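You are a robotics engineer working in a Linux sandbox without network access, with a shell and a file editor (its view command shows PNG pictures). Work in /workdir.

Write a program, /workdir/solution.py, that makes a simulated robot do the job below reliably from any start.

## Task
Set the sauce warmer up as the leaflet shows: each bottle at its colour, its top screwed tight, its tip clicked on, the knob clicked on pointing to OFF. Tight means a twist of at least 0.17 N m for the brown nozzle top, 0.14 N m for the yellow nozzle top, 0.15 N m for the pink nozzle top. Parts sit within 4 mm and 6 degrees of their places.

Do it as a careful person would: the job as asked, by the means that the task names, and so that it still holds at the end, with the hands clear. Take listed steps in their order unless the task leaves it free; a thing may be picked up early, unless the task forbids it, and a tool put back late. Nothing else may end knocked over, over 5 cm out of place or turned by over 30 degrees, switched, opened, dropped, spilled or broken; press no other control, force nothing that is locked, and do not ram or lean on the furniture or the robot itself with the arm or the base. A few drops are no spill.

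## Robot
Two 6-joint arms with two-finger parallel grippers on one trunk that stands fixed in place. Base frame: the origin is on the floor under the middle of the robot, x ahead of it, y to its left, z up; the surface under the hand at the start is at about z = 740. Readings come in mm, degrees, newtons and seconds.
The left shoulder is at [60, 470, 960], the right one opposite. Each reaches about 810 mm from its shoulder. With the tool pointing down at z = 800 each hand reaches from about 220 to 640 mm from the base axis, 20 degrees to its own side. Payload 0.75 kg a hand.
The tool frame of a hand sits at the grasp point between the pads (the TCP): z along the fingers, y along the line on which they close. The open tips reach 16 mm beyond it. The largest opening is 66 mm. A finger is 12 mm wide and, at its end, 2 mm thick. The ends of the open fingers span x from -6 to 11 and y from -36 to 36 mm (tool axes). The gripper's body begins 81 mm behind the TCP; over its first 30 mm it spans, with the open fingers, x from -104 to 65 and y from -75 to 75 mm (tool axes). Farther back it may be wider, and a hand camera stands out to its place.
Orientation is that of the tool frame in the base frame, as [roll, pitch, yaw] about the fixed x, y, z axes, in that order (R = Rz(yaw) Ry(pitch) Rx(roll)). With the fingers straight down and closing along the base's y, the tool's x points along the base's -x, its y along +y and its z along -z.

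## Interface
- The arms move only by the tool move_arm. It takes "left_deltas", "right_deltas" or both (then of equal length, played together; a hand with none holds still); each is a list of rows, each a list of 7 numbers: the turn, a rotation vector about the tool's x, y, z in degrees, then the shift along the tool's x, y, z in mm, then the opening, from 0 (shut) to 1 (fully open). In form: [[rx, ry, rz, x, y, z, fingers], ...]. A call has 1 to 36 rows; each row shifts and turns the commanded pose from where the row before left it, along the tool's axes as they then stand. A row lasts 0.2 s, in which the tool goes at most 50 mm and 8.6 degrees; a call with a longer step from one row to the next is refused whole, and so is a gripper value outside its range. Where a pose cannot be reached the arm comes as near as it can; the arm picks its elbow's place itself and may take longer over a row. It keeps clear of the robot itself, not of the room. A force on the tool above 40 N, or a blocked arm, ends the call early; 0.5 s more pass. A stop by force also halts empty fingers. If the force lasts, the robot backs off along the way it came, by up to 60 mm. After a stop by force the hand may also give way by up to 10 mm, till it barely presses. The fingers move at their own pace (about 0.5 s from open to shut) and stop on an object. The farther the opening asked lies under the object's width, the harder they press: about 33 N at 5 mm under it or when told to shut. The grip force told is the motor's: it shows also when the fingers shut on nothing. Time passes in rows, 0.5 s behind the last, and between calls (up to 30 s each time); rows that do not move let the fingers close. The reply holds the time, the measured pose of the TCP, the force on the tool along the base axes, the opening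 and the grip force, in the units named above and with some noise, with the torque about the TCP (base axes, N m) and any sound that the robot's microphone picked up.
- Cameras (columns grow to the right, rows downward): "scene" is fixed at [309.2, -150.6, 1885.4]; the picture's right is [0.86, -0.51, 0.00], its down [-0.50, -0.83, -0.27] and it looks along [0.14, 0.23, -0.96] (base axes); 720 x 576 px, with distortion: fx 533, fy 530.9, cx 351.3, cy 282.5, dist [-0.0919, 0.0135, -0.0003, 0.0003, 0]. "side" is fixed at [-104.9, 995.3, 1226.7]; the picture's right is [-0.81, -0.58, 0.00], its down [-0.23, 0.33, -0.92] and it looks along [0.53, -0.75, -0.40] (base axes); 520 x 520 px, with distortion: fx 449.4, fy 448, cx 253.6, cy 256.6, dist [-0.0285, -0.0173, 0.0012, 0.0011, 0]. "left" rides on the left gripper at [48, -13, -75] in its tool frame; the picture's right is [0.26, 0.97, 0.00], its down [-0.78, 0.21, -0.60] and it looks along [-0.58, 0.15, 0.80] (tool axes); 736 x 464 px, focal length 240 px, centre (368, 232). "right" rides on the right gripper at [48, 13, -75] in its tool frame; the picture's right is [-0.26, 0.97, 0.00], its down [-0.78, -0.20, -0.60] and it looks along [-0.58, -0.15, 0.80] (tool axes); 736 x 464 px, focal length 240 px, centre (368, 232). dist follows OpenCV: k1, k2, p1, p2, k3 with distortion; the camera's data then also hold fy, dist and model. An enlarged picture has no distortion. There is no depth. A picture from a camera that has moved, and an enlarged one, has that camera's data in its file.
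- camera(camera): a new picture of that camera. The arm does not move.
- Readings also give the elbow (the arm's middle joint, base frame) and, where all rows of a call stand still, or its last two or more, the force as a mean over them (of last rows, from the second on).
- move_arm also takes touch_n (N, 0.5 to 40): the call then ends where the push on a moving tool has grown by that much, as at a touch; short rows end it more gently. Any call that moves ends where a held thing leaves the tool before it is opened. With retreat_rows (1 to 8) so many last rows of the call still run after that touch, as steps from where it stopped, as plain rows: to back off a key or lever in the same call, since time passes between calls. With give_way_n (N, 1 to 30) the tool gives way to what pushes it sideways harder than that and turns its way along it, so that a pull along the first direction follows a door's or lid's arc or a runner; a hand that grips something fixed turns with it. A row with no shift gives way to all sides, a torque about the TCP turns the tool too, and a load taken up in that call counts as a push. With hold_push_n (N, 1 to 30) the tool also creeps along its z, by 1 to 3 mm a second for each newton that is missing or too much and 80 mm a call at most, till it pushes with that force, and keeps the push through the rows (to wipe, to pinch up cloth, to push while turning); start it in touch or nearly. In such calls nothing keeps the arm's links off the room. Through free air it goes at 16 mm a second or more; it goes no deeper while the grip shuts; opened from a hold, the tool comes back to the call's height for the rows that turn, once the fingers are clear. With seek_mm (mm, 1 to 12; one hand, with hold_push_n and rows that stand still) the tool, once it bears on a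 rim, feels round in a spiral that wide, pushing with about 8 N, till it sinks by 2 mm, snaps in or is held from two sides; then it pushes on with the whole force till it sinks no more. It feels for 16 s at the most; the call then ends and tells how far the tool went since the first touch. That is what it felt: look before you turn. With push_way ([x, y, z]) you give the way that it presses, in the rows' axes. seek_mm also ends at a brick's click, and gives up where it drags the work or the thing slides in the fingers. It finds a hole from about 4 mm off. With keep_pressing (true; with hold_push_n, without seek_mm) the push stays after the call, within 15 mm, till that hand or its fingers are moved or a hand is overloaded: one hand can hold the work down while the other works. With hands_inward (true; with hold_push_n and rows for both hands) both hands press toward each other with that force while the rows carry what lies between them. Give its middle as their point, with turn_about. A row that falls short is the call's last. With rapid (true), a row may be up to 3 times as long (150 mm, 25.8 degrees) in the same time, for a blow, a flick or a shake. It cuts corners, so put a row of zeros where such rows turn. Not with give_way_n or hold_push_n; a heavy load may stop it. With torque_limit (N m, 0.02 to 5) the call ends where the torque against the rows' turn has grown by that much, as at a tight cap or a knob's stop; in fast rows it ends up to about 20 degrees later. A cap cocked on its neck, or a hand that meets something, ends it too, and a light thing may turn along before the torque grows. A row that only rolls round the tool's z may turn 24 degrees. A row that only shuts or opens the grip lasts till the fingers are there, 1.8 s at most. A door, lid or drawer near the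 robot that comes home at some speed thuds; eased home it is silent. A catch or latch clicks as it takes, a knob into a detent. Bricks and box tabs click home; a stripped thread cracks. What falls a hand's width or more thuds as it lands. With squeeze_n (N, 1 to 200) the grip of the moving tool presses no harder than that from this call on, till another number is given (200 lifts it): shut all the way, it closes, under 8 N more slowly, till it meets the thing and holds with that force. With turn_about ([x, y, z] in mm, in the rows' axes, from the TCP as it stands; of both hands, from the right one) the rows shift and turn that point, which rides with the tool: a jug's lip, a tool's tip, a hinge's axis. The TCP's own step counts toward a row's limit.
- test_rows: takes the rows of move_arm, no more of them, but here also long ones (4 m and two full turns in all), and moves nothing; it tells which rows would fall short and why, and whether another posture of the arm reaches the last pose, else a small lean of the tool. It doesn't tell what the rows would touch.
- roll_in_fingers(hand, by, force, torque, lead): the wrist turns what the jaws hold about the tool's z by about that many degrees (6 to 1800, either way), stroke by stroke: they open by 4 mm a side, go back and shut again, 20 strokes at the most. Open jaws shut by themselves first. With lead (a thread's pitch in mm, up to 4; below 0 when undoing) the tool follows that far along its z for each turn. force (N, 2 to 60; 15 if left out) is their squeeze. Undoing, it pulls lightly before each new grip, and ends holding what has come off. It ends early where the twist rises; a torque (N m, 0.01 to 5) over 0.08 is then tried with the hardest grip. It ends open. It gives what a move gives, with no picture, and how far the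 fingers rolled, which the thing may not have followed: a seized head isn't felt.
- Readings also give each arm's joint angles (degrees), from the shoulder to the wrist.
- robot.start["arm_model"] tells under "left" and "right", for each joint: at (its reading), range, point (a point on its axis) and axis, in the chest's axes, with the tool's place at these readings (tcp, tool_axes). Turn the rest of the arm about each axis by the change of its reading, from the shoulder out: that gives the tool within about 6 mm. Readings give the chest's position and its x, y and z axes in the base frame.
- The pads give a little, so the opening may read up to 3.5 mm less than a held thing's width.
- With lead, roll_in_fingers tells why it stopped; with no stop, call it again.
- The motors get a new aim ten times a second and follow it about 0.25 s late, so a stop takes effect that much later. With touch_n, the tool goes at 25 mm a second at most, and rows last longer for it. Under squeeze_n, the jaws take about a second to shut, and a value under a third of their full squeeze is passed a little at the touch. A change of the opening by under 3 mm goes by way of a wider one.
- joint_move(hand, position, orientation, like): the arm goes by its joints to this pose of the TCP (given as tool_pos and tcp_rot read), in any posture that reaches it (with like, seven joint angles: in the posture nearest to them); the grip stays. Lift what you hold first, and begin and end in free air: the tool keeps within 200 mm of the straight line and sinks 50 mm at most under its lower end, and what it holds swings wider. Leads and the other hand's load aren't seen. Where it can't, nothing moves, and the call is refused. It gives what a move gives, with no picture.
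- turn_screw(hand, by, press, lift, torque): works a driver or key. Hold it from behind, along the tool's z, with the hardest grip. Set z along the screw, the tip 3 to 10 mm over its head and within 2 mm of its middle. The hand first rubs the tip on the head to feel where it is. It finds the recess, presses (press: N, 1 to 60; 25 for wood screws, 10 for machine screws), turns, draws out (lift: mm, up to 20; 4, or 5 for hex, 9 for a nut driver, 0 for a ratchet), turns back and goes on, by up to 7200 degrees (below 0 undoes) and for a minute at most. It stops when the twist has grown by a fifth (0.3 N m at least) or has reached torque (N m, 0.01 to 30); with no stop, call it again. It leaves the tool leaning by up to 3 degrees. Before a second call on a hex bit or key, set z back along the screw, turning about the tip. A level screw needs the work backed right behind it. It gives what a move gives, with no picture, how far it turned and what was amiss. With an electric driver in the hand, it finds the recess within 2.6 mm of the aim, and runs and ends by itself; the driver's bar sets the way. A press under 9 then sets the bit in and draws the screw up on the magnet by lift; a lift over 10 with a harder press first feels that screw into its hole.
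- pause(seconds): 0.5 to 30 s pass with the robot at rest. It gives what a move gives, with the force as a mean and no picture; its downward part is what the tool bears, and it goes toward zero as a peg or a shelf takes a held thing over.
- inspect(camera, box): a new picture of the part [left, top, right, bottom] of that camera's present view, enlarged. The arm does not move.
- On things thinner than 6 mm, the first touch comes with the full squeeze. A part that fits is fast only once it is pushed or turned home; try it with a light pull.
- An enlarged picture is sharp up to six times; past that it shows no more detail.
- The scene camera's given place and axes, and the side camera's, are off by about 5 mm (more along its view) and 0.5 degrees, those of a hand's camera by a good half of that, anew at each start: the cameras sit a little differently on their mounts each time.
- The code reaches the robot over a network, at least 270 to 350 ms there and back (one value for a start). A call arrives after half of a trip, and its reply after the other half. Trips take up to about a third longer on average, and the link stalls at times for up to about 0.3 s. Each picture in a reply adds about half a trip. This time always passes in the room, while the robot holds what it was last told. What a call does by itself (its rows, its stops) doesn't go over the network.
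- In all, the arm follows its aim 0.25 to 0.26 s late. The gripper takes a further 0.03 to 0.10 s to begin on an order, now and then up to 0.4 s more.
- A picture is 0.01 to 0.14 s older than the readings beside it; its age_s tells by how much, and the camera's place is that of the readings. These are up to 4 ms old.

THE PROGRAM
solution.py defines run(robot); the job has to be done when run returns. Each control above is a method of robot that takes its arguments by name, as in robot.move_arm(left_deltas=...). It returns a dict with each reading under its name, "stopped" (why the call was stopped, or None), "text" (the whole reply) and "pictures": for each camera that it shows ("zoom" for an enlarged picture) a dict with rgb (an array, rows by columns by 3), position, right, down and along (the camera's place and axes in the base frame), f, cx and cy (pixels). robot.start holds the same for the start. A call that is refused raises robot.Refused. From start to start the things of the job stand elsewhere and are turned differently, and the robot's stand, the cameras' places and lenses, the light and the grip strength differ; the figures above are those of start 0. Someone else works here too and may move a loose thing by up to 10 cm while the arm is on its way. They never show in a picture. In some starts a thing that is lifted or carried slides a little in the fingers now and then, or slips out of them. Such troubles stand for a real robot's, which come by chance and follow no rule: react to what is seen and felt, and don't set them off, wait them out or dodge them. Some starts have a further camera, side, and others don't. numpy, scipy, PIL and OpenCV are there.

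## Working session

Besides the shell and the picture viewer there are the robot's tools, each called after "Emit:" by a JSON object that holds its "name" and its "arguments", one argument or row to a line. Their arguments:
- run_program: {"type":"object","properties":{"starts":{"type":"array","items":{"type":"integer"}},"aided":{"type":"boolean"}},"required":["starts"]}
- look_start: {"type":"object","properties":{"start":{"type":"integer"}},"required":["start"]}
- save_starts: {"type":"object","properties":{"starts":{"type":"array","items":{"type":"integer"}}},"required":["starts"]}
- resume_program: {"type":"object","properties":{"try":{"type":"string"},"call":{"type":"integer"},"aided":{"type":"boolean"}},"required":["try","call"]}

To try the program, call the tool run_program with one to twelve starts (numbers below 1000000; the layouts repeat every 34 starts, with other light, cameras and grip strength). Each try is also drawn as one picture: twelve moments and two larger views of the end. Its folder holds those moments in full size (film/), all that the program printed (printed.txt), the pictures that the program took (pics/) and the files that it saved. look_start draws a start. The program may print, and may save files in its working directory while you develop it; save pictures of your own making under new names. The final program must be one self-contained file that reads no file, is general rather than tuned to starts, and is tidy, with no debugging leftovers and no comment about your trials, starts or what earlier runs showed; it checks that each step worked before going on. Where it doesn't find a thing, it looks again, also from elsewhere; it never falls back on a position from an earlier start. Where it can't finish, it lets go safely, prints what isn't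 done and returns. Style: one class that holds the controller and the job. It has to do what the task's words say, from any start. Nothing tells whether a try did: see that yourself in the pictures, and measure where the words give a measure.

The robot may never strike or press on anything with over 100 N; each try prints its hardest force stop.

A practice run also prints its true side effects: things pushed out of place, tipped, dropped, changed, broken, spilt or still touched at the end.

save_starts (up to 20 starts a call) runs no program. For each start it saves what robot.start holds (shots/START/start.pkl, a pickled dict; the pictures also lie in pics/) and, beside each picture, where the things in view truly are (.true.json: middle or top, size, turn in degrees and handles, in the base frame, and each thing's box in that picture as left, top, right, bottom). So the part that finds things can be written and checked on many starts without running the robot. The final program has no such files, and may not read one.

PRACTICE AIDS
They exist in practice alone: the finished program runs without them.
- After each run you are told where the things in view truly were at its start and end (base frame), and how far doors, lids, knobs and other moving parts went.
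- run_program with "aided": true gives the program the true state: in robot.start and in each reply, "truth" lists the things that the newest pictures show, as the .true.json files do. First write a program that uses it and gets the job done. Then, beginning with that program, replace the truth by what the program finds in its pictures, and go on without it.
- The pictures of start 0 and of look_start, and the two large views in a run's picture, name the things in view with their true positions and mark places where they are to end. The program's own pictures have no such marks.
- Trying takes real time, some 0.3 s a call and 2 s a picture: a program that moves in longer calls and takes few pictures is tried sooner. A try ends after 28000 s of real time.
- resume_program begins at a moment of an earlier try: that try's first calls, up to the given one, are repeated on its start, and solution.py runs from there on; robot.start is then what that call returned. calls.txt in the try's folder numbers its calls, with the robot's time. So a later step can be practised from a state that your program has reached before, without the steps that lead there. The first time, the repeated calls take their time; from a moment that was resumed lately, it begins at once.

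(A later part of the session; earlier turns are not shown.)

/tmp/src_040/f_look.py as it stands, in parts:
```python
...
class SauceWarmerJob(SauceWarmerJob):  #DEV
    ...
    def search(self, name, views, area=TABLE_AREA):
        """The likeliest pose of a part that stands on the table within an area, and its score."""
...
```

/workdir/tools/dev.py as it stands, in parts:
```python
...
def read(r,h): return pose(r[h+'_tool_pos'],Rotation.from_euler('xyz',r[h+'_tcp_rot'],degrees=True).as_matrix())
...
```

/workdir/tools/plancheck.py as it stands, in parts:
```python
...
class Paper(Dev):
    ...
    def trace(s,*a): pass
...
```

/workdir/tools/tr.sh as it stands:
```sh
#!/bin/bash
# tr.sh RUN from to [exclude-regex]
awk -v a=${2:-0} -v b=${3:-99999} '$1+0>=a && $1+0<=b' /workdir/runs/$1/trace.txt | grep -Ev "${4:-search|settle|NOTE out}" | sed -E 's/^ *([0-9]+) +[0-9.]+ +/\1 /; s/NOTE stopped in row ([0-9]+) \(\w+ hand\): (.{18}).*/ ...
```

```bash
cd /workdir && tools/tr.sh 040_start226 43 125 "settle|NOTE out"; echo; tools/tr.sh 040_start229 43 100
```

```text
43 measure housing 0.79 0.59 <516.1 207.2 740.1 y-91.9 t0.1> [-0.17 -0.34 0.07] 
43 plan pan 5.16 left True <2.0 45.8 82.7 y180.0 t0.0> <523.0 239.1 760.1 y-91.9 t0.0>
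45 measure pan 0.67 0.52 <620.0 576.7 741.6 y79.3 t0.2> [-0.5 -1.2 1.6] 
48 shut 2.70 31.00 [-1.5 -0.2 -0.5]
50 held pan 0.71 0.35 [-0.01 1.12 -0.38] [-2.2 -0.1 0.1] 2.70
51 STOP 9 the held thing lef
51 LOST pan <609.4 572.9 915.0 y78.0 t3.4>
51 FAILED lose:101 < send:114 < follow:136 < travel:276 < place:212 < assemble:332 < work:368 the pan slipped out of the left hand
51 SAVED failed51
60 search pan 0.43 <535.2 596.1 740.0 y82.3 t0.0>
60 search fallen pan 0.54 <526.0 597.8 744.1 y83.0 t7.0>
62 measure housing 0.80 0.59 <515.9 207.2 740.2 y-91.9 t0.1> [-0.19 0.03 0.17] 
62 plan pan 6.67 left True <2.0 -45.8 82.7 y180.0 t0.0> <522.8 239.1 760.3 y-91.9 t0.0>
64 measure pan 0.73 0.63 <523.0 598.8 746.4 y82.5 t6.9> [-2.9 1.0 2.3] 
67 shut 2.70 30.90 [-1.3 -1.0 -1.9]
69 held pan 0.73 0.43 [-0.11 0.33 -0.77] [1.49 0.79 0.11] 2.70
71 held pan 0.64 0.43 [-0.16 -0.16 0.07] [-0.07 -0.41 -0.13] 2.70
72 moved? 0.49 0.49 0.36 [0.00 0.00 0.00]
78 held pan 0.82 0.42 [0.1 -0.6 -2.0] [-0.3 2.8 -0.1] 2.70
78 sunk -2.8 off [-2.2  5.1] <475.6 240.9 898.2 y88.2 t0.6> F [-9.7 5.2 -0.1] Mz 0.010 op 2.70
80 held pan 0.78 0.42 [0.12 -0.06 0.20] [1.22 0.02 -0.03] 2.70
80 sunk -4.6 off [-1.7  2.8] <476.7 239.0 900.9 y88.1 t1.3> F [-4.4 2.7 -3.1] Mz 0.027 op 2.70
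82 held pan 0.77 0.42 [0.06 -0.13 -0.12] [0.09 -0.10 -0.01] 2.70
82 sunk -4.0 off [0.1 0. ] <478.1 236.6 900.8 y88.0 t1.8> F [-4.3 1.6 -0.3] Mz -0.041 op 2.70
84 held pan 0.76 0.42 [0.24 -0.05 0.01] [-0.25 0.03 -0.13] 2.70
84 sunk -2.5 off [-0.8  1. ] <477.2 237.0 899.0 y88.0 t1.5> F [-8.1 4.2 1.3] Mz -0.070 op 2.70
86 held pan 0.73 0.41 [0.07 0.06 0.12] [0.30 0.68 0.06] 2.70
86 sunk -1.5 off [1.5 0.8] <479.3 236.4 897.3 y88.0 t2.0> F [-1.6 -1.7 1.0] Mz -0.027 op 2.70
89 FAILED insert:124 < place:213 < assemble:332 < work:368 the pan doesn't go in
89 SAVED failed89
91 held pan 0.81 0.41 [-0.01 -0.03 0.09] [0.12 -0.07 0.14] 2.70
93 held pan 0.76 0.41 [-0.08 -0.13 -0.77] [0.50 0.10 -0.16] 2.70
95 set down [1.8 0.7 1.8]
101 measure housing 0.80 0.59 <516.1 207.1 739.9 y-91.9 t0.1> [0.22 -0.12 -0.31] 
101 plan pan 4.95 left True <2.0 -45.8 82.7 y180.0 t0.0> <522.9 239.0 760.0 y-91.9 t0.0>
103 measure pan 0.70 0.65 <631.0 503.3 739.6 y-0.2 t0.5> [-0.3 3.0 -0.4] 
108 shut 2.70 30.50 [-0.64 -0.05 -1.18]
110 held pan 0.63 0.43 [-0.41 0.18 0.18] [1.24 -0.31 -0.04] 2.70
112 held pan 0.78 0.43 [0.5 -1.0 3.2] [1.8 1.0 -0.2] 2.70
113 moved? 0.48 0.48 0.35 [0.00 0.00 0.00]
121 held pan 0.79 0.43 [0.15 -0.18 -0.72] [0.25 0.32 -0.10] 2.70
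121 sunk 5.7 off [-2.6  1.1] <476.4 239.1 900.8 y88.0 t2.1> F [-1.6 0.5 0.3] Mz -0.007 op 2.70
122 home [ 1.2 -0.7  3. ] <477.7 238.8 846.8 y87.7 t4.0> F [4.3 -3.0 16.8] Mz -0.058 op 2.70

43 measure housing 0.77 0.62 <516.8 218.2 740.2 y-87.6 t0.1> [-0.15 0.28 0.23] 
43 plan pan 5.87 left True <-1.7 45.8 84.4 y180.0 t16.0> <521.4 250.6 760.3 y-87.6 t0.0>
45 measure pan 0.62 0.53 <675.9 515.9 738.9 y11.5 t0.2> [0.39 0.84 -1.08] 
48 shut 2.90 20.00 [-0.45 0.24 -1.48]
50 held pan 0.50 0.38 [-0.13 0.98 -0.41] [-0.60 -0.73 0.66] 2.90
52 held pan 0.48 0.38 [0.21 0.03 0.79] [0.65 -0.21 0.16] 2.90
53 moved? 0.54 0.54 0.38 [0.00 0.00 0.00]
58 held pan 0.47 0.38 [0.12 -0.24 -0.31] [1.31 0.81 -0.19] 2.90
58 sunk -4.5 off [-1.9  2.4] <566.9 255.1 906.5 y93.4 t14.8> F [-13.1 5.6 2.9] Mz -0.035 op 2.90
60 held pan 0.51 0.39 [-0.14 0.33 0.78] [-0.2 1.5 -0.4] 2.90
60 sunk -3.7 off [-4.6  1.9] <563.9 253.1 903.3 y93.1 t14.7> F [2.4 -0.5 -6.0] Mz 0.004 op 2.90
62 held pan 0.59 0.39 [-0.12 0.29 0.26] [0.25 0.01 0.09] 2.90
62 sunk -4.5 off [-1.8 -0.6] <566.3 251.1 904.9 y93.2 t15.0> F [-8.9 2.6 -5.4] Mz 0.053 op 2.90
64 held pan 0.62 0.39 [-0.04 0.02 0.19] [-0.18 0.91 -0.29] 2.90
64 sunk -3.6 off [-2.1  0.4] <565.7 251.1 902.5 y93.0 t14.9> F [-2.8 1.0 -7.4] Mz 0.034 op 2.90
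66 held pan 0.62 0.38 [0.02 0.04 0.23] [0.21 0.17 -0.07] 2.90
66 sunk -3.9 off [-0.9 -2.9] <566.6 247.8 903.7 y92.4 t15.3> F [3.0 -2.0 -6.7] Mz 0.084 op 2.90
69 FAILED insert:124 < place:213 < assemble:332 < work:368 the pan doesn't go in
69 SAVED failed69
71 held pan 0.61 0.40 [0.02 0.02 0.24] [-0.53 -0.05 -0.13] 2.90
73 held pan 0.63 0.39 [0.05 0.04 -0.25] [-0.13 -0.05 -0.03] 2.90
75 set down [0.42 -0.15 0.30]
81 measure housing 0.79 0.63 <516.6 218.2 740.5 y-87.7 t0.1> [-0.18 0.04 0.26] 
81 plan pan 4.58 left True <2.0 -45.8 82.7 y180.0 t0.0> <521.2 250.6 760.6 y-87.7 t0.0>
83 measure pan 0.66 0.66 <612.6 582.8 739.9 y-30.0 t0.3> [-0.8 3.2 -0.1] 
86 shut 2.90 20.40 [-0.34 -0.42 1.22]
88 held pan 0.60 0.48 [0.3 0.4 -1.6] [2.7 -0.3 -0.2] 2.90
90 held pan 0.77 0.48 [0.00 -0.08 -0.10] [0.24 0.09 0.04] 2.90
91 moved? 0.53 0.53 0.41 [0.00 0.00 0.00]
94 held pan 0.78 0.48 [0.11 0.05 0.14] [-0.53 -0.07 -0.01] 2.90
94 sunk 4.5 off [-2.6  0.2] <473.1 245.9 901.0 y92.1 t1.9> F [2.0 -1.1 1.9] Mz -0.002 op 2.90
95 home [-0.5 -1.8  1. ] <473.7 245.1 843.6 y92.2 t2.8> F [4.4 -2.5 8.6] Mz -0.049 op 2.90
```

Emit:
{"name": "run_program", "arguments": {
  "starts": [230,232,233,236,237,258]
}}

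```text
start 230: the program ran to its end; ended at 1595 s after 725 calls; force stops 2, the hardest at 40 N; side effects: none; picture: runs/041_start230/film.png
truly, at the start (base frame, mm): warmer housing middle [471.0, 202.0, 788.0], turned -102.0 degrees; water pan middle [664.0, 548.0, 782.0], turned 24.0 degrees; bottle plate middle [425.0, 554.0, 757.0], turned -114.0 degrees; brown squeeze bottle middle [675.0, -171.0, 814.0], turned -104.0 degrees; yellow squeeze bottle middle [572.0, -23.0, 814.0], turned 87.0 degrees; pink squeeze bottle middle [579.0, -156.0, 814.0], turned 144.0 degrees; brown nozzle top middle [496.0, -55.0, 761.0], turned -9.0 degrees; brown tip cap middle [429.0, -106.0, 749.0], turned 13.0 degrees; yellow nozzle top middle [309.0, -71.0, 761.0], turned -8.0 degrees; yellow tip cap middle [415.0, -291.0, 749.0], turned -80.0 degrees; pink nozzle top middle [398.0, -226.0, 761.0], turned -103.0 degrees; pink tip cap middle [373.0, -126.0, 749.0], turned -28.0 degrees; thermostat knob middle [301.0, 31.0, 753.0], turned 48.0 degrees; leaflet middle [710.0, 232.0, 873.0], turned -89.0 degrees
truly, at the end (base frame, mm): warmer housing middle [471.0, 202.0, 788.0], turned -102.0 degrees; water pan middle [482.0, 233.0, 802.0], turned -103.0 degrees; bottle plate middle [481.0, 232.0, 851.0], turned -103.0 degrees; brown squeeze bottle middle [495.0, 302.0, 839.0], turned 6.0 degrees; yellow squeeze bottle middle [481.0, 233.0, 838.0], turned -47.0 degrees; pink squeeze bottle middle [464.0, 164.0, 838.0], turned -141.0 degrees; brown nozzle top middle [495.0, 302.0, 921.0], turned 164.0 degrees; brown tip cap middle [495.0, 302.0, 942.0], turned 106.0 degrees; yellow nozzle top middle [481.0, 233.0, 921.0], turned 153.0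 degrees; yellow tip cap middle [481.0, 233.0, 942.0], turned 13.0 degrees; pink nozzle top middle [464.0, 164.0, 921.0], turned -124.0 degrees; pink tip cap middle [464.0, 164.0, 942.0], turned -10.0 degrees; thermostat knob middle [450.0, 85.0, 840.0], turned -103.0 degrees
fitted 12 real 1796 cpu 118

start 232: the program ran to its end; ended at 428 s after 180 calls; force stops 0; side effects: none; picture: runs/041_start232/film.png
truly, at the start (base frame, mm): warmer housing middle [476.0, 94.0, 788.0], turned -86.0 degrees; water pan middle [582.0, 470.0, 782.0], turned -151.0 degrees; bottle plate middle [305.0, 312.0, 757.0], turned -91.0 degrees; brown squeeze bottle middle [609.0, -362.0, 814.0], turned -172.0 degrees; yellow squeeze bottle middle [490.0, -120.0, 814.0], turned -21.0 degrees; pink squeeze bottle middle [594.0, -173.0, 814.0], turned 156.0 degrees; brown nozzle top middle [373.0, -149.0, 761.0], turned -56.0 degrees; brown tip cap middle [540.0, -377.0, 749.0], turned -117.0 degrees; yellow nozzle top middle [478.0, -199.0, 761.0], turned -106.0 degrees; yellow tip cap middle [328.0, 6.0, 749.0], turned -112.0 degrees; pink nozzle top middle [412.0, -271.0, 761.0], turned -2.0 degrees; pink tip cap middle [600.0, -271.0, 749.0], turned -41.0 degrees; thermostat knob middle [295.0, -88.0, 753.0], turned -77.0 degrees; leaflet middle [692.0, 112.0, 873.0], turned -94.0 degrees
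truly, at the end (base frame, mm): warmer housing middle [476.0, 94.0, 788.0], turned -86.0 degrees; water pan middle [564.0, 450.0, 782.0], turned 166.0 degrees; bottle plate middle [305.0, 312.0, 757.0], turned -91.0 degrees; brown squeeze bottle middle [609.0, -362.0, 814.0], turned -172.0 degrees; yellow squeeze bottle middle [490.0, -120.0, 814.0], turned -21.0 degrees; pink squeeze bottle middle [594.0, -173.0, 814.0], turned 156.0 degrees; brown nozzle top middle [373.0, -149.0, 761.0], turned -56.0 degrees; brown tip cap middle [540.0, -377.0, 749.0], turned -117.0 degrees; yellow nozzle top middle [478.0, -199.0, 761.0], turned -106.0 degrees; yellow tip cap middle [328.0, 6.0, 749.0], turned -112.0 degrees; pink nozzle top middle [412.0, -271.0, 761.0], turned -2.0 degrees; pink tip cap middle [600.0, -271.0, 749.0], turned -41.0 degrees; thermostat knob middle [295.0, -88.0, 753.0], turned -77.0 degrees
Trouble: the pan doesn't go in.
Trouble: the pan slipped out of the left hand.
Trouble: the pan doesn't go in.
Trouble: the pan doesn't go in.
Not done: the pan isn't fitted.
Not done: the plate isn't fitted.
Not done: the brown bottle isn't fitted.
Not done: the yellow bottle isn't fitted.
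Not done: the pink bottle isn't fitted.
Not done: the brown top isn't fitted.
Not done: the yellow top isn't fitted.
Not done: the pink top isn't fitted.
Not done: the brown tip isn't fitted.
Not done: the yellow tip isn't fitted.
Not done: the pink tip isn't fitted.
Not done: the knob isn't fitted.
fitted 0 real 556 cpu 84

start 233: the program ran to its end; ended at 1335 s after 619 calls; force stops 0; side effects: none; picture: runs/041_start233/film.png
truly, at the start (base frame, mm): warmer housing middle [444.0, 200.0, 788.0], turned -95.0 degrees; water pan middle [612.0, 573.0, 782.0], turned 158.0 degrees; bottle plate middle [395.0, 534.0, 757.0], turned -93.0 degrees; brown squeeze bottle middle [706.0, -240.0, 814.0], turned -59.0 degrees; yellow squeeze bottle middle [492.0, -27.0, 814.0], turned -101.0 degrees; pink squeeze bottle middle [602.0, -174.0, 814.0], turned 153.0 degrees; brown nozzle top middle [376.0, -45.0, 761.0], turned 155.0 degrees; brown tip cap middle [438.0, -149.0, 749.0], turned -79.0 degrees; yellow nozzle top middle [376.0, -116.0, 761.0], turned -78.0 degrees; yellow tip cap middle [285.0, -219.0, 749.0], turned 122.0 degrees; pink nozzle top middle [523.0, -206.0, 761.0], turned 158.0 degrees; pink tip cap middle [298.0, 142.0, 749.0], turned 66.0 degrees; thermostat knob middle [324.0, 60.0, 753.0], turned -16.0 degrees; leaflet middle [706.0, 124.0, 873.0], turned -91.0 degrees
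truly, at the end (base frame, mm): warmer housing middle [444.0, 200.0, 788.0], turned -95.0 degrees; water pan middle [451.0, 232.0, 802.0], turned 85.0 degrees; bottle plate middle [451.0, 231.0, 851.0], turned -95.0 degrees; brown squeeze bottle middle [456.0, 301.0, 838.0], turned 162.0 degrees; yellow squeeze bottle middle [450.0, 230.0, 838.0], turned -151.0 degrees; pink squeeze bottle middle [445.0, 159.0, 838.0], turned -38.0 degrees; brown nozzle top middle [456.0, 301.0, 921.0], turned 3.0 degrees; brown tip cap middle [456.0, 301.0, 942.0], turned -68.0 degrees; yellow nozzle top middle [450.0, 230.0, 921.0], turned 128.0 degrees; yellow tip cap middle [450.0, 230.0, 942.0], turned 118.0 degrees; pink nozzle top middle [445.0, 159.0, 921.0], turned -76.0 degrees; pink tip cap middle [445.0, 159.0, 942.0], turned 77.0 degrees; thermostat knob middle [439.0, 81.0, 840.0], turned -95.0 degrees
fitted 12 real 1597 cpu 117

start 236: the program ran to its end; ended at 1627 s after 761 calls; force stops 2, the hardest at 40 N; side effects: none; picture: runs/041_start236/film.png
truly, at the start (base frame, mm): warmer housing middle [530.0, 244.0, 788.0], turned -92.0 degrees; water pan middle [636.0, 623.0, 782.0], turned -125.0 degrees; bottle plate middle [448.0, 581.0, 757.0], turned -98.0 degrees; brown squeeze bottle middle [555.0, -202.0, 814.0], turned -12.0 degrees; yellow squeeze bottle middle [614.0, 5.0, 814.0], turned -76.0 degrees; pink squeeze bottle middle [707.0, -98.0, 814.0], turned -27.0 degrees; brown nozzle top middle [470.0, 6.0, 761.0], turned 33.0 degrees; brown tip cap middle [295.0, 38.0, 749.0], turned -74.0 degrees; yellow nozzle top middle [527.0, -67.0, 761.0], turned 166.0 degrees; yellow tip cap middle [634.0, -241.0, 749.0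], turned -19.0 degrees; pink nozzle top middle [372.0, -145.0, 761.0], turned 53.0 degrees; pink tip cap middle [325.0, -1.0, 749.0], turned 89.0 degrees; thermostat knob middle [378.0, 211.0, 753.0], turned -65.0 degrees
truly, at the end (base frame, mm): warmer housing middle [530.0, 244.0, 788.0], turned -92.0 degrees; water pan middle [536.0, 276.0, 802.0], turned 87.0 degrees; bottle plate middle [535.0, 277.0, 851.0], turned -93.0 degrees; brown squeeze bottle middle [538.0, 347.0, 838.0], turned 118.0 degrees; yellow squeeze bottle middle [534.0, 276.0, 838.0], turned 149.0 degrees; pink squeeze bottle middle [531.0, 208.0, 838.0], turned 60.0 degrees; brown nozzle top middle [538.0, 347.0, 921.0], turned 170.0 degrees; brown tip cap middle [538.0, 347.0, 942.0], turned -31.0 degrees; yellow nozzle top middle [534.0, 276.0, 921.0], turned -75.0 degrees; yellow tip cap middle [534.0, 276.0, 942.0], turned 86.0 degrees; pink nozzle top middle [531.0, 208.0, 921.0], turned 176.0 degrees; pink tip cap middle [531.0, 208.0, 942.0], turned 118.0 degrees; thermostat knob middle [530.0, 125.0, 840.0], turned -92.0 degrees
Trouble: the pan doesn't go in.
fitted 12 real 2077 cpu 145

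start 237: the program ran to its end; ended at 1687 s after 793 calls; force stops 1, the hardest at 40 N; side effects: none; picture: runs/041_start237/film.png
truly, at the start (base frame, mm): warmer housing middle [507.0, 137.0, 788.0], turned -96.0 degrees; water pan middle [583.0, 470.0, 782.0], turned -7.0 degrees; bottle plate middle [367.0, 475.0, 757.0], turned -105.0 degrees; brown squeeze bottle middle [642.0, -341.0, 814.0], turned -94.0 degrees; yellow squeeze bottle middle [535.0, -95.0, 814.0], turned -58.0 degrees; pink squeeze bottle middle [586.0, -230.0, 814.0], turned 110.0 degrees; brown nozzle top middle [418.0, -119.0, 761.0], turned -14.0 degrees; brown tip cap middle [280.0, -267.0, 749.0], turned -133.0 degrees; yellow nozzle top middle [505.0, -208.0, 761.0], turned -135.0 degrees; yellow tip cap middle [411.0, -55.0, 749.0], turned 50.0 degrees; pink nozzle top middle [538.0, -317.0, 761.0], turned -96.0 degrees; pink tip cap middle [397.0, -9.0, 749.0], turned 132.0 degrees; thermostat knob middle [340.0, -36.0, 753.0], turned 45.0 degrees; leaflet middle [708.0, 132.0, 873.0], turned -91.0 degrees
truly, at the end (base frame, mm): warmer housing middle [507.0, 137.0, 788.0], turned -96.0 degrees; water pan middle [515.0, 169.0, 802.0], turned -96.0 degrees; bottle plate middle [514.0, 170.0, 851.0], turned -96.0 degrees; brown squeeze bottle middle [523.0, 240.0, 838.0], turned 15.0 degrees; yellow squeeze bottle middle [514.0, 170.0, 838.0], turned 118.0 degrees; pink squeeze bottle middle [505.0, 100.0, 838.0], turned 123.0 degrees; brown nozzle top middle [523.0, 240.0, 921.0], turned 30.0 degrees; brown tip cap middle [523.0, 240.0, 942.0], turned -127.0 degrees; yellow nozzle top middle [514.0, 170.0, 921.0], turned -50.0 degrees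; yellow tip cap middle [514.0, 170.0, 942.0], turned 51.0 degrees; pink nozzle top middle [505.0, 100.0, 921.0], turned -31.0 degrees; pink tip cap middle [505.0, 100.0, 942.0], turned 80.0 degrees; thermostat knob middle [499.0, 18.0, 840.0], turned -96.0 degrees
fitted 12 real 1955 cpu 121

start 258: the program ran to its end; ended at 1510 s after 691 calls; force stops 2, the hardest at 40 N; side effects: none; picture: runs/041_start258/film.png
truly, at the start (base frame, mm): warmer housing middle [554.0, 238.0, 788.0], turned -95.0 degrees; water pan middle [608.0, 637.0, 782.0], turned -69.0 degrees; bottle plate middle [421.0, 555.0, 757.0], turned -102.0 degrees; brown squeeze bottle middle [483.0, -284.0, 814.0], turned -24.0 degrees; yellow squeeze bottle middle [575.0, -18.0, 814.0], turned -88.0 degrees; pink squeeze bottle middle [643.0, -106.0, 814.0], turned 50.0 degrees; brown nozzle top middle [413.0, 116.0, 761.0], turned -130.0 degrees; brown tip cap middle [480.0, -106.0, 749.0], turned 27.0 degrees; yellow nozzle top middle [412.0, -86.0, 761.0], turned 38.0 degrees; yellow tip cap middle [552.0, -112.0, 749.0], turned 4.0 degrees; pink nozzle top middle [535.0, -194.0, 761.0], turned -134.0 degrees; pink tip cap middle [338.0, -109.0, 749.0], turned -91.0 degrees; thermostat knob middle [342.0, 117.0, 753.0], turned 50.0 degrees
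truly, at the end (base frame, mm): warmer housing middle [553.0, 238.0, 788.0], turned -95.0 degrees; water pan middle [561.0, 269.0, 802.0], turned -95.0 degrees; bottle plate middle [560.0, 270.0, 851.0], turned -95.0 degrees; brown squeeze bottle middle [566.0, 340.0, 838.0], turned 127.0 degrees; yellow squeeze bottle middle [560.0, 269.0, 838.0], turned -177.0 degrees; pink squeeze bottle middle [552.0, 200.0, 838.0], turned -132.0 degrees; brown nozzle top middle [566.0, 340.0, 921.0], turned -21.0 degrees; brown tip cap middle [566.0, 340.0, 942.0], turned 111.0 degrees; yellow nozzle top middle [560.0, 269.0, 921.0], turned -140.0 degrees; yellow tip cap middle [560.0, 269.0, 942.0], turned 73.0 degrees; pink nozzle top middle [552.0, 200.0, 921.0], turned 72.0 degrees; pink tip cap middle [552.0, 200.0, 942.0], turned -65.0 degrees; thermostat knob middle [547.0, 119.0, 840.0], turned -95.0 degrees
fitted 12 real 1893 cpu 127
```

```bash
cd /workdir; tools/tr.sh 041_start232 30 200 | grep -v "^.* fingers\|first" | cut -c1-150; cat tools/devjob.py
```

```text
41 calibrate 9 16.30 [-1.1 0.3 -0.5 1.0 -2.2 1.1] [-0.2 0.5 -0.1 -2.0 1.4 0.1] [0.3 3.1 -1.9] [-4.2 -0.4 -0.9] [1.9 0.7 -8.9]
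41 calibrate 62 124.20 [-1.3 0.3 -0.4 1.0 -2.3 1.1] [-0.3 0.5 -0.3 -1.8 1.9 0.2] [0.5 3.4 -1.8] [-3.8 -0.4 -1.1] [2.5 0.0 -8.5]
41 calibrate 85 115.00 [-1.3 0.2 -0.3 1.0 -2.3 1.1] [-0.3 0.4 -0.3 -1.7 1.9 0.2] [0.5 3.5 -1.8] [-3.8 -0.3 -1.0] [3.1 -0.5 -8.9]
41 table [258.0 -398.1] [811.1 554.7] 210.04
41 labels [4.2 0.0 0.0 0.1 8.6 0.0 0.0 0.0 6.7] {'brown': -1, 'yellow': 0, 'pink': 1}
41 SAVED survey
43 measure housing 0.85 0.62 <478.2 87.1 739.5 y-87.2 t0.1> [-0.40 1.15 -0.51] 
43 plan pan 4.39 left True <2.0 -45.8 82.7 y180.0 t0.0> <482.4 119.7 759.5 y-87.2 t0.0>
45 measure pan 0.66 0.67 <592.0 461.8 738.9 y27.9 t0.2> [-0.95 0.18 -1.14] 
48 shut 2.60 25.70 [-0.8 -0.2 -2.9]
50 held pan 0.66 0.46 [-0.52 0.29 -0.22] [1.39 -0.76 0.13] 2.60
52 held pan 0.74 0.46 [0.1 -1.0 3.7] [1.7 0.5 -0.4] 2.60
53 moved? 0.45 0.45 0.33 [0.00 0.00 0.00]
58 held pan 0.70 0.47 [0.60 0.02 0.46] [-0.3 4.6 0.2] 2.60
58 sunk -4.1 off [-1.3  8.6] <436.3 117.8 900.2 y92.5 t2.5> F [-2.1 1.2 1.9] Mz 0.003 op 2.60
60 held pan 0.68 0.47 [-0.15 -0.09 -0.30] [0.26 0.50 -0.10] 2.60
60 sunk -8.4 off [0.3 6.6] <437.4 116.2 905.0 y92.7 t2.9> F [0.1 -1.1 -4.3] Mz -0.037 op 2.60
62 held pan 0.72 0.47 [-0.21 -0.06 0.13] [0.21 -0.03 0.01] 2.60
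62 sunk -9.2 off [1.8 2.8] <438.6 113.6 906.7 y92.3 t3.3> F [-13.3 10.8 -3.5] Mz -0.039 op 2.60
64 held pan 0.72 0.47 [-0.21 0.06 0.06] [-0.30 0.07 -0.02] 2.60
64 sunk -5.4 off [1.1 5.6] <437.8 116.0 902.5 y92.7 t3.0> F [-7.6 7.3 -1.7] Mz -0.033 op 2.60
66 held pan 0.75 0.48 [-0.15 -0.07 0.14] [0.54 -0.03 -0.15] 2.60
66 sunk -5.7 off [ 1.9 -2.3] <438.4 109.3 904.1 y92.2 t3.7> F [-7.5 4.0 0.2] Mz -0.070 op 2.60
69 FAILED insert:124 < place:213 < assemble:332 < work:368 the pan doesn't go in
69 SAVED failed69
71 held pan 0.72 0.47 [-0.14 0.06 0.03] [-0.32 0.07 0.11] 2.60
73 held pan 0.75 0.47 [0.05 -0.09 -0.39] [0.12 -0.04 -0.03] 2.60
76 set down [0.2 -0.9 2.6]
82 measure housing 0.84 0.62 <478.5 87.0 739.6 y-87.2 t0.1> [0.32 -0.15 0.10] 
82 plan pan 4.23 left True <2.0 -45.8 82.7 y180.0 t0.0> <482.7 119.6 759.6 y-87.2 t0.0>
84 measure pan 0.69 0.66 <571.7 440.6 738.8 y-15.3 t0.4> [0.3 1.8 -1.2] 
87 shut 2.60 25.10 [-1.13 0.36 -1.48]
89 held pan 0.72 0.37 [-0.5 -0.9 21.9] [1.5 0.5 -0.1] 0.00
90 STOP 1 the held thing lef
90 LOST pan <574.4 437.8 745.7 y-15.2 t1.5>
90 FAILED lose:101 < send:114 < follow:136 < travel:276 < place:212 < assemble:332 < work:368 the pan slipped out of the left hand
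90 SAVED failed90
101 measure housing 0.86 0.60 <478.3 86.9 739.7 y-87.2 t0.1> [-0.18 -0.10 0.13] 
101 plan pan 4.18 left True <-2.0 45.8 82.7 y-0.0 t0.0> <482.4 119.4 759.7 y92.8 t0.0>
103 measure pan 0.68 0.65 <570.4 441.6 739.0 y165.0 t0.4> [-0.4 2.7 -1.0] 
106 shut 2.60 24.80 [-0.56 -0.55 -0.82]
108 held pan 0.64 0.45 [-0.53 0.12 -0.40] [1.36 -0.41 -0.11] 2.60
110 held pan 0.79 0.48 [-0.3 -0.7 6.3] [1.6 0.7 -0.2] 2.60
111 moved? 0.46 0.46 0.33 [0.00 0.00 0.00]
115 held pan 0.72 0.48 [0.75 0.04 -0.15] [-0.1 4.6 0.1] 2.60
115 sunk -4.2 off [-1.3  9.5] <436.3 117.8 904.3 y92.5 t2.4> F [0.7 -0.8 3.4] Mz 0.009 op 2.60
117 held pan 0.77 0.48 [0.07 -0.22 -0.51] [0.37 0.39 -0.07] 2.60
117 sunk -12.0 off [-1.5  7.3] <435.9 116.4 912.7 y92.4 t2.9> F [-6.3 5.9 -6.2] Mz -0.033 op 2.60
119 held pan 0.74 0.48 [0.02 -0.02 0.20] [0.06 -0.02 0.11] 2.60
119 sunk -13.2 off [1.7 5.5] <438.2 115.3 914.9 y92.6 t3.6> F [-4.1 3.0 1.2] Mz 0.018 op 2.60
121 held pan 0.75 0.48 [0.07 -0.04 0.06] [0.13 -0.07 -0.02] 2.60
121 sunk -11.5 off [1.6 3. ] <437.8 113.3 913.4 y92.1 t3.9> F [-6.0 3.5 0.2] Mz 0.016 op 2.60
123 held pan 0.74 0.48 [0.06 0.01 0.16] [0.08 -0.13 0.01] 2.60
123 sunk -8.0 off [1.6 2.4] <438.2 112.8 911.0 y92.4 t3.7> F [-4.1 0.5 0.1] Mz 0.007 op 2.60
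126 FAILED insert:124 < place:213 < assemble:332 < work:368 the pan doesn't go in
126 SAVED failed126
128 held pan 0.77 0.48 [-0.06 0.09 -0.13] [-0.22 0.04 -0.06] 2.60
130 held pan 0.73 0.48 [0.03 -0.01 -0.18] [0.09 0.07 -0.05] 2.60
132 set down [-0.8 0.2 2.4]
138 measure housing 0.84 0.61 <478.3 86.9 739.6 y-87.2 t0.1> [0.02 0.02 -0.10] 
138 plan pan 4.19 left True <-2.0 45.8 82.7 y-0.0 t0.0> <482.5 119.5 759.6 y92.8 t0.0>
140 measure pan 0.67 0.66 <570.0 441.4 738.7 y165.2 t0.3> [-0.07 0.97 -1.31] 
143 shut 2.60 25.10 [0.13 0.06 -0.01]
145 held pan 0.64 0.45 [-0.73 0.17 -0.79] [1.28 -0.41 -0.08] 2.60
147 held pan 0.72 0.45 [-0.3 -0.6 -2.1] [1.46 0.34 -0.17] 2.60
148 moved? 0.45 0.45 0.32 [0.00 0.00 0.00]
157 held pan 0.80 0.46 [0.50 -0.18 -0.41] [0.1 4.1 0.0] 2.60
157 sunk -4.4 off [-2.6  6.9] <435.3 116.8 897.8 y92.7 t2.4> F [-3.9 3.6 1.6] Mz 0.009 op 2.60
159 held pan 0.80 0.46 [0.05 0.02 0.00] [0.05 0.19 0.01] 2.60
159 sunk -7.7 off [-1.6  5.8] <436.0 116.0 901.6 y92.7 t2.6> F [-5.4 4.8 -6.6] Mz -0.034 op 2.60
161 held pan 0.72 0.46 [-0.17 -0.02 -0.02] [0.13 0.01 0.07] 2.60
161 sunk -7.7 off [1.9 3.4] <438.7 114.5 902.4 y92.7 t3.3> F [-4.3 3.5 0.0] Mz 0.038 op 2.60
163 held pan 0.75 0.46 [0.00 -0.04 0.07] [-0.12 -0.03 -0.00] 2.60
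163 sunk -4.5 off [1.3 3.1] <438.3 114.2 899.3 y92.6 t3.0> F [-10.2 9.2 -3.8] Mz 0.003 op 2.60
165 held pan 0.74 0.47 [-0.08 0.03 0.23] [0.45 0.41 0.03] 2.60
165 sunk -4.0 off [1.9 1.4] <438.9 112.6 899.1 y92.6 t3.4> F [-0.4 -2.4 1.8] Mz 0.006 op 2.60
168 FAILED insert:124 < place:213 < assemble:332 < work:368 the pan doesn't go in
168 SAVED failed168
170 held pan 0.77 0.47 [0.18 -0.54 0.01] [-0.58 0.18 0.08] 2.60
172 held pan 0.72 0.47 [0.22 0.37 -0.54] [0.43 -0.03 -0.10] 2.60
174 set down [3.3 0.9 2.3]
import sys; sys.path.insert(0,'/workdir/tools')
from dev import *
import glob,importlib,os
M=importlib.import_module(os.path.basename(sorted(glob.glob('/workdir/src/[a-z]_*.py'))[-1])[:-3])
globals().update({k:v for k,v in vars(M).items() if not k.startswith('__') and k!='run'})
np.set_printoptions(precision=1,suppress=True,linewidth=250)
TN={'warmer housing':'housing','water pan':'pan','bottle plate':'plate','thermostat knob':'knob','leaflet':'leaflet'}
for c in COLOURS: TN.update({c+' squeeze bottle':c+' bottle',c+' nozzle top':c+' top',c+' tip cap':c+' tip'})
def fmt(a):
    if isinstance(a,np.ndarray):
        if a.shape==(4,4): return '<%.1f %.1f %.1f y%.1f t%.1f>'%(*a[:3,3],yaw_of(a)/DEG,math.acos(min(1,abs(a[2,2])))/DEG)
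        return '['+' '.join('%.*f'%(2 if abs(a).max()<1.5 else 1,x) for x in a.ravel())+']' if a.size else '[]'
    return '%.2f'%a if isinstance(a,(float,np.floating)) else str(a)
class Dev(SauceWarmerJob):
    def trace(s,*a): print('%4d %6.1f'%(getattr(s.robot,'n',0),s.reading['clock']),*map(fmt,a),flush=True,file=open('trace.txt','a') if os.getcwd()!='/workdir' else None)
    def shown(s,view,name,fit,T0=None,spread=None,blockers=()):
        im=np.clip(view.image[...,::-1],0,255).astype(np.uint8).copy()
        im=(255*(im/max(np.percentile(im,99),1)).clip(0,1)**0.7).astype(np.uint8)
        if hasattr(fit,'seen'):
            for p,w in zip(project(view,apply(fit.pose,fit.seen.points)),fit.weights):
                cv2.circle(im,(int(p[0]*16),int(p[1]*16)),24,(0,int(255*w),int(255*(1-w))),-1,cv2.LINE_AA,4)
        cv2.putText(im,'%.2f %.2f'%(fit.support,fit.share),(4,im.shape[0]-8),0,0.7,(255,255,0),2)
        d='fits' if os.getcwd()!='/workdir' else 'view/fits'
        os.makedirs(d,exist_ok=True);cv2.imwrite('%s/%04d_%s.jpg'%(d,getattr(s.robot,'n',0),name.replace(' ','_')),im)
        v={k:x for k,x in vars(view).items() if k not in('layers','image','free')}
        pickle.dump(dict(view=v,png=cv2.imencode('.png',np.clip(view.image*s.white[view.camera]+.5,0,255).astype(np.uint8))[1],white=s.white[view.camera],name=name,T0=T0,spread=spread,blockers=blockers,pose=fit.pose,support=fit.support,eye=s.eye(view)),open('%s/%04d_%s.pkl'%(d,getattr(s.robot,'n',0),name.replace(' ','_')),'wb'))
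    def noted(s,h):
        known=('clock','left_','right_','chest','left joints','right joints','stops so far')
        x=[l[:200] for l in s.reading['text'].split('\n') if not l.startswith(known)]
        if x: s.trace('   NOTE',*x)
    def rep(s,t,h='left'):
        r=s.reading;T=s.tool(h)
        known=('clock','left_','right_','chest','left joints','right joints')
        s.trace(t,T,'F',np.array(r.get(h+'_mean force',r[h+'_wrist_force'])),'Mz %.3f'%(T[:3,2]@r[h+'_torque']),'op',s.opening(h),r[h+'_gripper_force'])
    def true(s,*names,cam='side'):
        r=s.robot.camera(camera=cam);T={TN.get(t['name'],t['name']):t for t in r.get('truth',[])}
        s.trace('      TRUE',*['%s %s y%s t%s'%(n,T[n]['centre'],T[n]['yaw'],T[n]['tilt']) for n in names if n in T]);return T
    def failed(s):
        import traceback;s.trace('FAILED',' < '.join('%s:%d'%(f.name,f.lineno) for f in traceback.extract_tb(sys.exc_info()[2])[::-1]),sys.exc_info()[1]);s.save('failed%d'%s.robot.n)
    def thread(s,name):
        if 'truth' not in s.robot.r.start: return
        T={TN.get(t['name']):t for t in s.robot.camera(camera='left').get('truth',[])}
        if name in T and holder_of(name) in T:
            a=T[holder_of(name)]['yaw']-T[name]['yaw'];z=vars(s).setdefault('zero',{}).setdefault(name,a)
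            s.trace('      THREAD %.0f bottle yaw %.0f'%((a-z+30)%360-30,T[holder_of(name)]['yaw']),T[name]['centre'],T[name]['tilt'])
    def candidate(s,*a): pass
    def keep(s,name,views,area,last):
        if os.getcwd()=='/workdir': return
        V=[{**{k:x for k,x in vars(v).items() if k not in('layers','image','free')},'png':cv2.imencode('.png',np.clip(v.image*s.white[v.camera]+.5,0,255).astype(np.uint8))[1]} for v in views]
        T=s.true(name,cam=views[-1].camera) if 'truth' in s.robot.r.start else {}
        pickle.dump(({k:v for k,v in vars(s).items() if k not in('robot','views')},name,V,area,last,T.get(name)),open('spot_%04d.pkl'%s.robot.n,'wb'))
    def save(s,tag):
        pickle.dump(({k:v for k,v in vars(s).items() if k not in('robot','views')},s.robot.n,s.robot.start),open(f'state_{tag}.pkl'.replace(' ','_'),'wb'));s.trace('SAVED',tag)
    @classmethod
    def resume(c,robot,path):
        d,n,st=pickle.load(open(path,'rb'));s=c(SimpleNamespace(start=st));vars(s).update(d);s.robot=Log(robot);s.robot.n=n;s.robot.start=st
        s.retrying='failed' in path;print('resumed',path,robot.start.get('clock'),s.reading['clock']);return s
    def compare(s,things):
        out=[]
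        for t in things:
            n=TN[t['name']]
            if n not in s.where: out.append(n+' MISSING');continue
            T=s.where[n];b=shape_of(n);d=apply(T,b.middle)-t['centre']
            out.append(n[:2]+n.split()[-1][:3]+'(%.0f,%.0f'%tuple(d[:2])+(',%.0fd'%(wrap(yaw_of(T)-t['yaw']*DEG,b.period)/DEG) if b.period else '')+')')
        print('ERR',*out)

def main(robot,state=None):
    import traceback
    j=Dev.resume(robot,'/workdir/runs/'+state) if state else Dev(Log(robot));t=time.time()
    try: j.work()
    except Exception as e:
        j.trace('FAILED',traceback.format_exc());print('FAILED',repr(e)[:200])
    print('fitted',len(j.fitted),'real %.0f cpu %.0f'%(time.time()-t,time.process_time()))
```

```bash
cd /workdir && cat src/c_parts.py
```

```text
from b_shape import *  #DEV


# ----------------------------------------------------------------------------------------------
# The parts, each in its own frame with the origin under its middle. The housing's x runs toward
# the knob and its y toward OFF; the knob's y is its pointer.
# ----------------------------------------------------------------------------------------------
TABLE = 740.0
COLOURS = ("brown", "yellow", "pink")
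TIGHT = {"brown": 0.17, "yellow": 0.14, "pink": 0.15}
WELL = np.array([-32.3, 5.9, 20.0])
SHAFT = np.array([119.1, 6.0, 87.0])
HOLE_PITCH = 71.0
RELIEF_CORNER = np.float32([0, -800])
NO_POINTS = np.zeros((0, 3))


def described(body, core=NO_POINTS, ring=NO_POINTS, period=None):
    """Adds points that show the part's colour (core), points beside it that don't (ring), and
    the turn after which it looks the same again (None: it is round)."""
    body.core, body.ring, body.period = core, ring, period
    return body


def housing_shape():
    x, y, _ = WELL
    edges = [rim(rectangle(311.6, 131.4, (36, 18)), 83.7),
             rim(rectangle(226.2, 95.2, (28, 14), x, y), 83.7, below=180),
             rim(rectangle(311.6, 131.4, (16, 8)), 20, above=0),
             rim(circle(7.1, 16, *SHAFT[:2]), 87), posts(311.6, 131.4, 20, 83.7, 7)]
    edges += [rim(rectangle(69, 14.4, (5, 2), -35 + 71.4 * k, -53), 83.7, below=90)
              for k in (-1, 0, 1)]
    walls = [grid((-156, 156), (-66, y - 48), (0, 83.7)), grid((-156, 156), (y + 48, 66), (0, 83.7)),
             grid((-156, x - 113), (-66, 66), (0, 83.7)), grid((x + 113, 156), (-66, 66), (0, 83.7))]
    floor = grid((-156, 156), (-66, 66), (0, WELL[2] - 1))
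    core = np.vstack([grid((92, 120, 147), (-52, -38, 52), (83.7,)),
                      grid((-130, -80, -30, 20), (60,), (83.7,))])
    return described(shape(edges, walls + [floor]), core, period=2 * math.pi)


def pan_shape():
    edges = [rim(rectangle(222.8, 92.8, (30, 12), corner=10), 83, below=-89),
             rim(rectangle(223.5, 93, (12, 5), corner=10), 0, above=0, below=-90),
             rim(rectangle(220.4, 89.8, (16, 6), corner=10), 1.2, above=180, below=90)]
    walls = [grid((-111.4, 111.4), (45 * s, 46.4 * s), (0, 83)) for s in (-1, 1)]
    walls += [grid((110 * s, 111.4 * s), (-46.4, 46.4), (0, 83)) for s in (-1, 1)]
    return described(shape(edges, walls + [grid((-111, 111), (-46, 46), (0, 1.2))]), period=math.pi)


def plate_shape():
    edges = [rim(rectangle(232, 98, (24, 10)), 12.2)]
    edges += [rim(circle(27.1, 24, k * HOLE_PITCH), 12.2, below=180) for k in (-1, 0, 1)]
    solids = [grid((-116, 116), (-49, 49), (8.5, 12.2))]
    for x in (-113.3, 113.3):
        edges += [rim(rectangle(4.6, 31.4, (1, 6), x, corner=1), 32), posts(4.6, 31.4, 12, 32, 3, x)]
        solids.append(grid((x - 2.3, x + 2.3), (-15.7, 15.7), (12, 32)))
    core = grid((-104, -36, 36, 104), (-36, 36), (12.2,))
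    ring = np.vstack([grid((-71, 0, 71), (0,), (12.2,)), grid((-60, 60), (-68, 68), (12.2,))])
    return described(shape(edges, solids), core, ring, math.pi)


def leaflet_shape():
    sheet = pose([0, -96, 4.5], rot([60.1 * DEG, 0, 0]))
    edges = [rim(rectangle(421, 300, (30, 20), 0, 150), 0, below=90),
             rim(rectangle(159, 65, (24, 12), 101, 43), 0, below=90)]
    solid = np.vstack([apply(sheet, grid((-210, 210), (0, 300), (0,))),
                       grid((-210, 210), (-96, 96), (0,))])
    core = apply(sheet, grid((150, 176), (18, 68), (0.5,)))
    return described(shape([moved_edges(sheet, e) for e in edges], [solid]), core,
                     period=2 * math.pi)


def bottle_shape():
    body = turned([(24.5, 0), (26, 1.8), (26, 123.6), (16, 134.3), (16, 148.6)],
                  [(0, 3), (3, 4)], [0, 24, 64, 0, 40], [rim(circle(15, 40), 148.6, below=180)])
    return described(body, grid((0,), (-17, 0, 17), (25, 70, 112)), grid((0,), (-35, 35), (40, 110)))


def top_shape():
    body = turned([(19.9, 0), (20, 16), (8.9, 16), (4.4, 32), (3.4, 32), (3.4, 42)],
                  [(0, 1), (2, 3), (4, 5)], [32, 48, 16, 0, 0, 12], [rim(circle(16.5, 32), 0, -90, -90)])
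    return described(body, level(circle(13, 8), 12), grid((-8, 8), (-27, 27), (8,)))


def tip_shape():
    body = turned([(6.9, 0), (6.9, 14), (5.1, 18.8)], [(0, 2)], [24, 16, 24])
    return described(body, level(circle(2.5, 4), 11), grid((-3, 3), (-13, 13), (10,)))


def knob_shape():
    body = turned([(16.9, 0), (16.9, 8.5), (15.5, 12)], [(0, 2)], [32, 32, 24],
                  [rim(rectangle(9.9, 26.6, (4, 12), corner=1.5), 23.8), posts(9.9, 26.6, 12, 23.8, 3),
                   rim(rectangle(2.8, 9.3, (2, 8), 0, 7.6, 0), 25.5, below=90)],
                  [grid((-4.95, 4.95), (-13.3, 13.3), (12, 23.8))])
    return described(body, level(circle(11, 8), 8), level(circle(26, 8), 8), 2 * math.pi)


SHAPES = {"housing": housing_shape(), "leaflet": leaflet_shape(), "pan": pan_shape(),
          "plate": plate_shape(), "bottle": bottle_shape(), "top": top_shape(),
          "tip": tip_shape(), "knob": knob_shape()}


# For each kind: what it sits in, where, and how deep it goes in before it rests.
SEATS = {"pan": ("housing", WELL, 63.7), "plate": ("pan", (0, 0, 74.5), 8.5),
         "bottle": ("plate", (0, 0, -71), 83.2), "top": ("{} bottle", (0, 0, 141.4), 7.2),
         "tip": ("{} top", (0, 0, 32.7), 9.3), "knob": ("housing", SHAFT, 8.4)}
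THREAD_TURN, THREAD_DEPTH = 720 * DEG, 6.0

# For each kind: the tilts (degrees) at which it may come to rest on something level.
LYING = {"pan": (0, 90, -90), "plate": (0,), "bottle": (0, 90), "top": (0, 90, 122),
         "tip": (0, 90, 180), "knob": (0, 90, 135)}
ASLANT = {"top": 35, "tip": 12, "knob": 35}                  # tilts from which they fall upright


def kind_of(name):
    return name.split()[-1]


def shape_of(name):
    return SHAPES[kind_of(name)]


def holder_of(name):
    return SEATS[kind_of(name)][0].format(name.split()[0])


def gripped_with(name):
    """The part, and what the fingers may come close to when they hold it in its place."""
    return (name, holder_of(name)) if kind_of(name) in ("plate", "top") else (name,)


def colour_of(name):
    return {"housing": "red", "leaflet": "red", "plate": "black", "knob": "black",
            "pan": None}.get(name, name.split()[0])


# ----------------------------------------------------------------------------------------------
# The hand, in the tool's frame
# ----------------------------------------------------------------------------------------------
MOUNT = {"left": pose([48, -12.7, -75], rot(np.radians([-31.146, -23.976, 72.432]))),
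         "right": pose([48, 12.7, -75], rot(np.radians([-25.673, -33.356, 100.788])))}
PADS = np.array([2.0, 0.0, 13.0])


def fingers_shape(opening):
    edges, solids = [], []
    for s in (-1, 1):
        def at(x, out, z):
            return [x, s * (opening / 2 + out), z]
        inward = [0, -s, 0]
        edges += [line(at(-2.2, 0.6, 16.7), at(8.6, 0.6, 16.7), 10, inward, [0, 0, 1]),
                  line(at(-2.2, 0.6, 16.7), at(-20.4, 5.6, -34.8), 16, inward, [-1, 0, 0]),
                  line(at(8.6, 0.6, 16.7), at(15.4, 7.3, -34.8), 8, inward, [1, 0, 0]),
                  line(at(7.7, 2.8, 16.7), at(18.2, 25.1, -34.8), 16, [1, 0, 0], [0, s, 0])]
        solids.append(np.array([at(-2.2, 0.6, 16.7), at(8.6, 0.6, 16.7), at(7.7, 2.8, 16.7),
                                at(-28, 10, -60), at(18.5, 11, -60), at(23, 35, -60),
                                at(-25, 33, -60)]))
    return shape(edges, solids)


def hand_balls(opening):
    """Balls (x, y, z, radius) that cover the fingers, the gripper's body and its two cameras."""
    balls = [[x, s * (opening / 2 + out), z, radius] for s in (-1, 1)
             for xs, out, z, radius in (((-1, 3, 7), 1.5, 14, 2), ((-3, 2, 7), 4, 6, 3.5),
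                                        ((-5, 1, 7), 7, -4, 5.5), ((-9, 0, 8), 11, -18, 8),
                                        ((-13, -2, 9), 15, -34, 10), ((-19, -4, 11), 20, -52, 13),
                                        ((-14, 10), 20, -72, 15))
             for x in xs]
    return np.vstack([balls, grid((-18, 4, 26), (-61, -40, -20, 0, 20, 40, 61), (-95,), (16,)),
                      grid((54,), (-13, 13), (-82,), (15,)),
                      grid((-50, -82), (-10, 10), (-116,), (24,)),
                      grid((0,), (0,), (-135, -170, -200), (38,))])


def grips_at(x, y, floor, width, opening, tilts, count, heading=0.0, cost=0.0):
    """Grips that pinch a part at (x, y) with the fingertips down to `floor`, one for each tilt.
    Each may also be taken turned about the part's axis, by any of `count` equal steps."""
    grips = []
    for tilt in tilts:
        R = tool_down(heading * DEG, tilt * DEG)
        lowest = min(R[2] @ (-2.2, 0, 16.7), R[2] @ (8.6, 0, 16.7))
        at = np.r_[(x, y) - R[:2] @ PADS, floor - lowest]
        angles = np.arange(count) * 2 * math.pi / count
        grips.append(SimpleNamespace(poses=[pose(rotation=rot_z(a)) @ pose(at, R) for a in angles],
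                                     spins=angles, width=width, opening=opening,
                                     cost=cost + abs(tilt) / 10))
    return grips


BOTH_WAYS = (0, 8, -8, 16, -16, 24, -24, 32)
GRIPS = {"housing": sum((grips_at(x, -53.7, 62, 24, 46, BOTH_WAYS, 1, heading, abs(x - 10) / 15)
                         for x in (10, -20) for heading in (0, 180)), []),
         "pan": sum((grips_at(0, 45.8 * s, 66, 1.4, 30, BOTH_WAYS, 2)
                     + grips_at(110.7 * s, 0, 62, 1.4, 30, (35, -35, 45, -45), 2, 90, 15)
                     for s in (-1, 1)), []),
         "plate": sum((grips_at(0, 38 * s, 4, 21.8, 42, BOTH_WAYS, 2)
                       + grips_at(35.5 * s, 0, 4, 17.5, 38, BOTH_WAYS, 2, 90) for s in (-1, 1)), []),
         "bottle": grips_at(0, 0, 97, 51.8, 66, (0, 6, 12, 20, 30, 40, 50, 60, 70, 80), 24),
         "top": (grips_at(0, 0, 5, 39.8, 56, (0, 4, 8, 12, 16, 22, 30, 38), 24)
                 + grips_at(0, 0, 4, 39.8, 56, (48, 80, 120), 24, cost=15)),
         "tip": (grips_at(0, 0, 5, 13.8, 30, (0, 5, 10, 16, 22, 27, 32, 38), 24)
                 + grips_at(0, 0, 4, 13.8, 30, (48, 70, 90, 135, 170), 24, cost=15)),
         "knob": (grips_at(0, 0, 14, 9.6, 24, BOTH_WAYS + (-32, 40, -40, 48, -48), 2, 90)
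                  + grips_at(0, 0, 2.5, 33.8, 50, (0, 8, 16, 24, 32, 38, 48, 58, 85, 120), 24, cost=3))}
```

```bash
cd /workdir && cat > tools/pan.py <<'E'
import sys,glob,re
part=sys.argv[1]
for f in sorted(sum((glob.glob('/workdir/runs/%s_*/trace.txt'%r) for r in sys.argv[2:]),[])):
    L=open(f).read().splitlines();out=[];cur=None;last=''
    for i,l in enumerate(L):
        if ' plan ' in l: cur=l.split(' plan ')[1].startswith(part);first=True
        if cur and ' held ' in l: last=re.findall(r'\[([^\]]*)\]',l)[1].split()
        if cur and ' sunk ' in l:
            m=re.search(r'sunk (\S+) off \[([^\]]*)\] <\S+ \S+ \S+ y(\S+) t(\S+)>',l)
            if first: out.append('| y%.0f t%s sw %s off %s sunk'%(float(m[3]),m[4],last[1],' '.join(m[2].split())));first=False
            out.append(m[1])
        if cur and 'moved?' in l: first=True
    print(f.split('/')[-2],*out)
E
python3 tools/pan.py pan 028 029 030 035 036 040 041
```

```text
028_start10 | y89 t2.0 sw 0.69 off -2.5 1.3 sunk 6.6
028_start11 | y86 t32.4 sw 0.14 off 1.2 0.7 sunk -0.0 -0.3 2.9 10.1
028_start18 | y92 t3.0 sw -0.02 off -0.8 2.1 sunk 6.7
028_start31 | y88 t7.4 sw 0.55 off -1.3 1.8 sunk 6.4
028_start8 | y87 t1.8 sw 1.02 off -2.2 2.8 sunk 4.4
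029_start103 | y94 t2.4 sw 0.01 off -1.3 0.6 sunk 2.7 6.5 | y94 t1.6 sw 0.03 off -3.1 2. sunk 4.5Traceback (most recent call last):
  File "/workdir/tools/pan.py", line 7, in <module>
    if cur and ' held ' in l: last=re.findall(r'\[([^\]]*)\]',l)[1].split()
                                   ~~~~~~~~~~~~~~~~~~~~~~~~~~~~~^^^
IndexError: list index out of range
```

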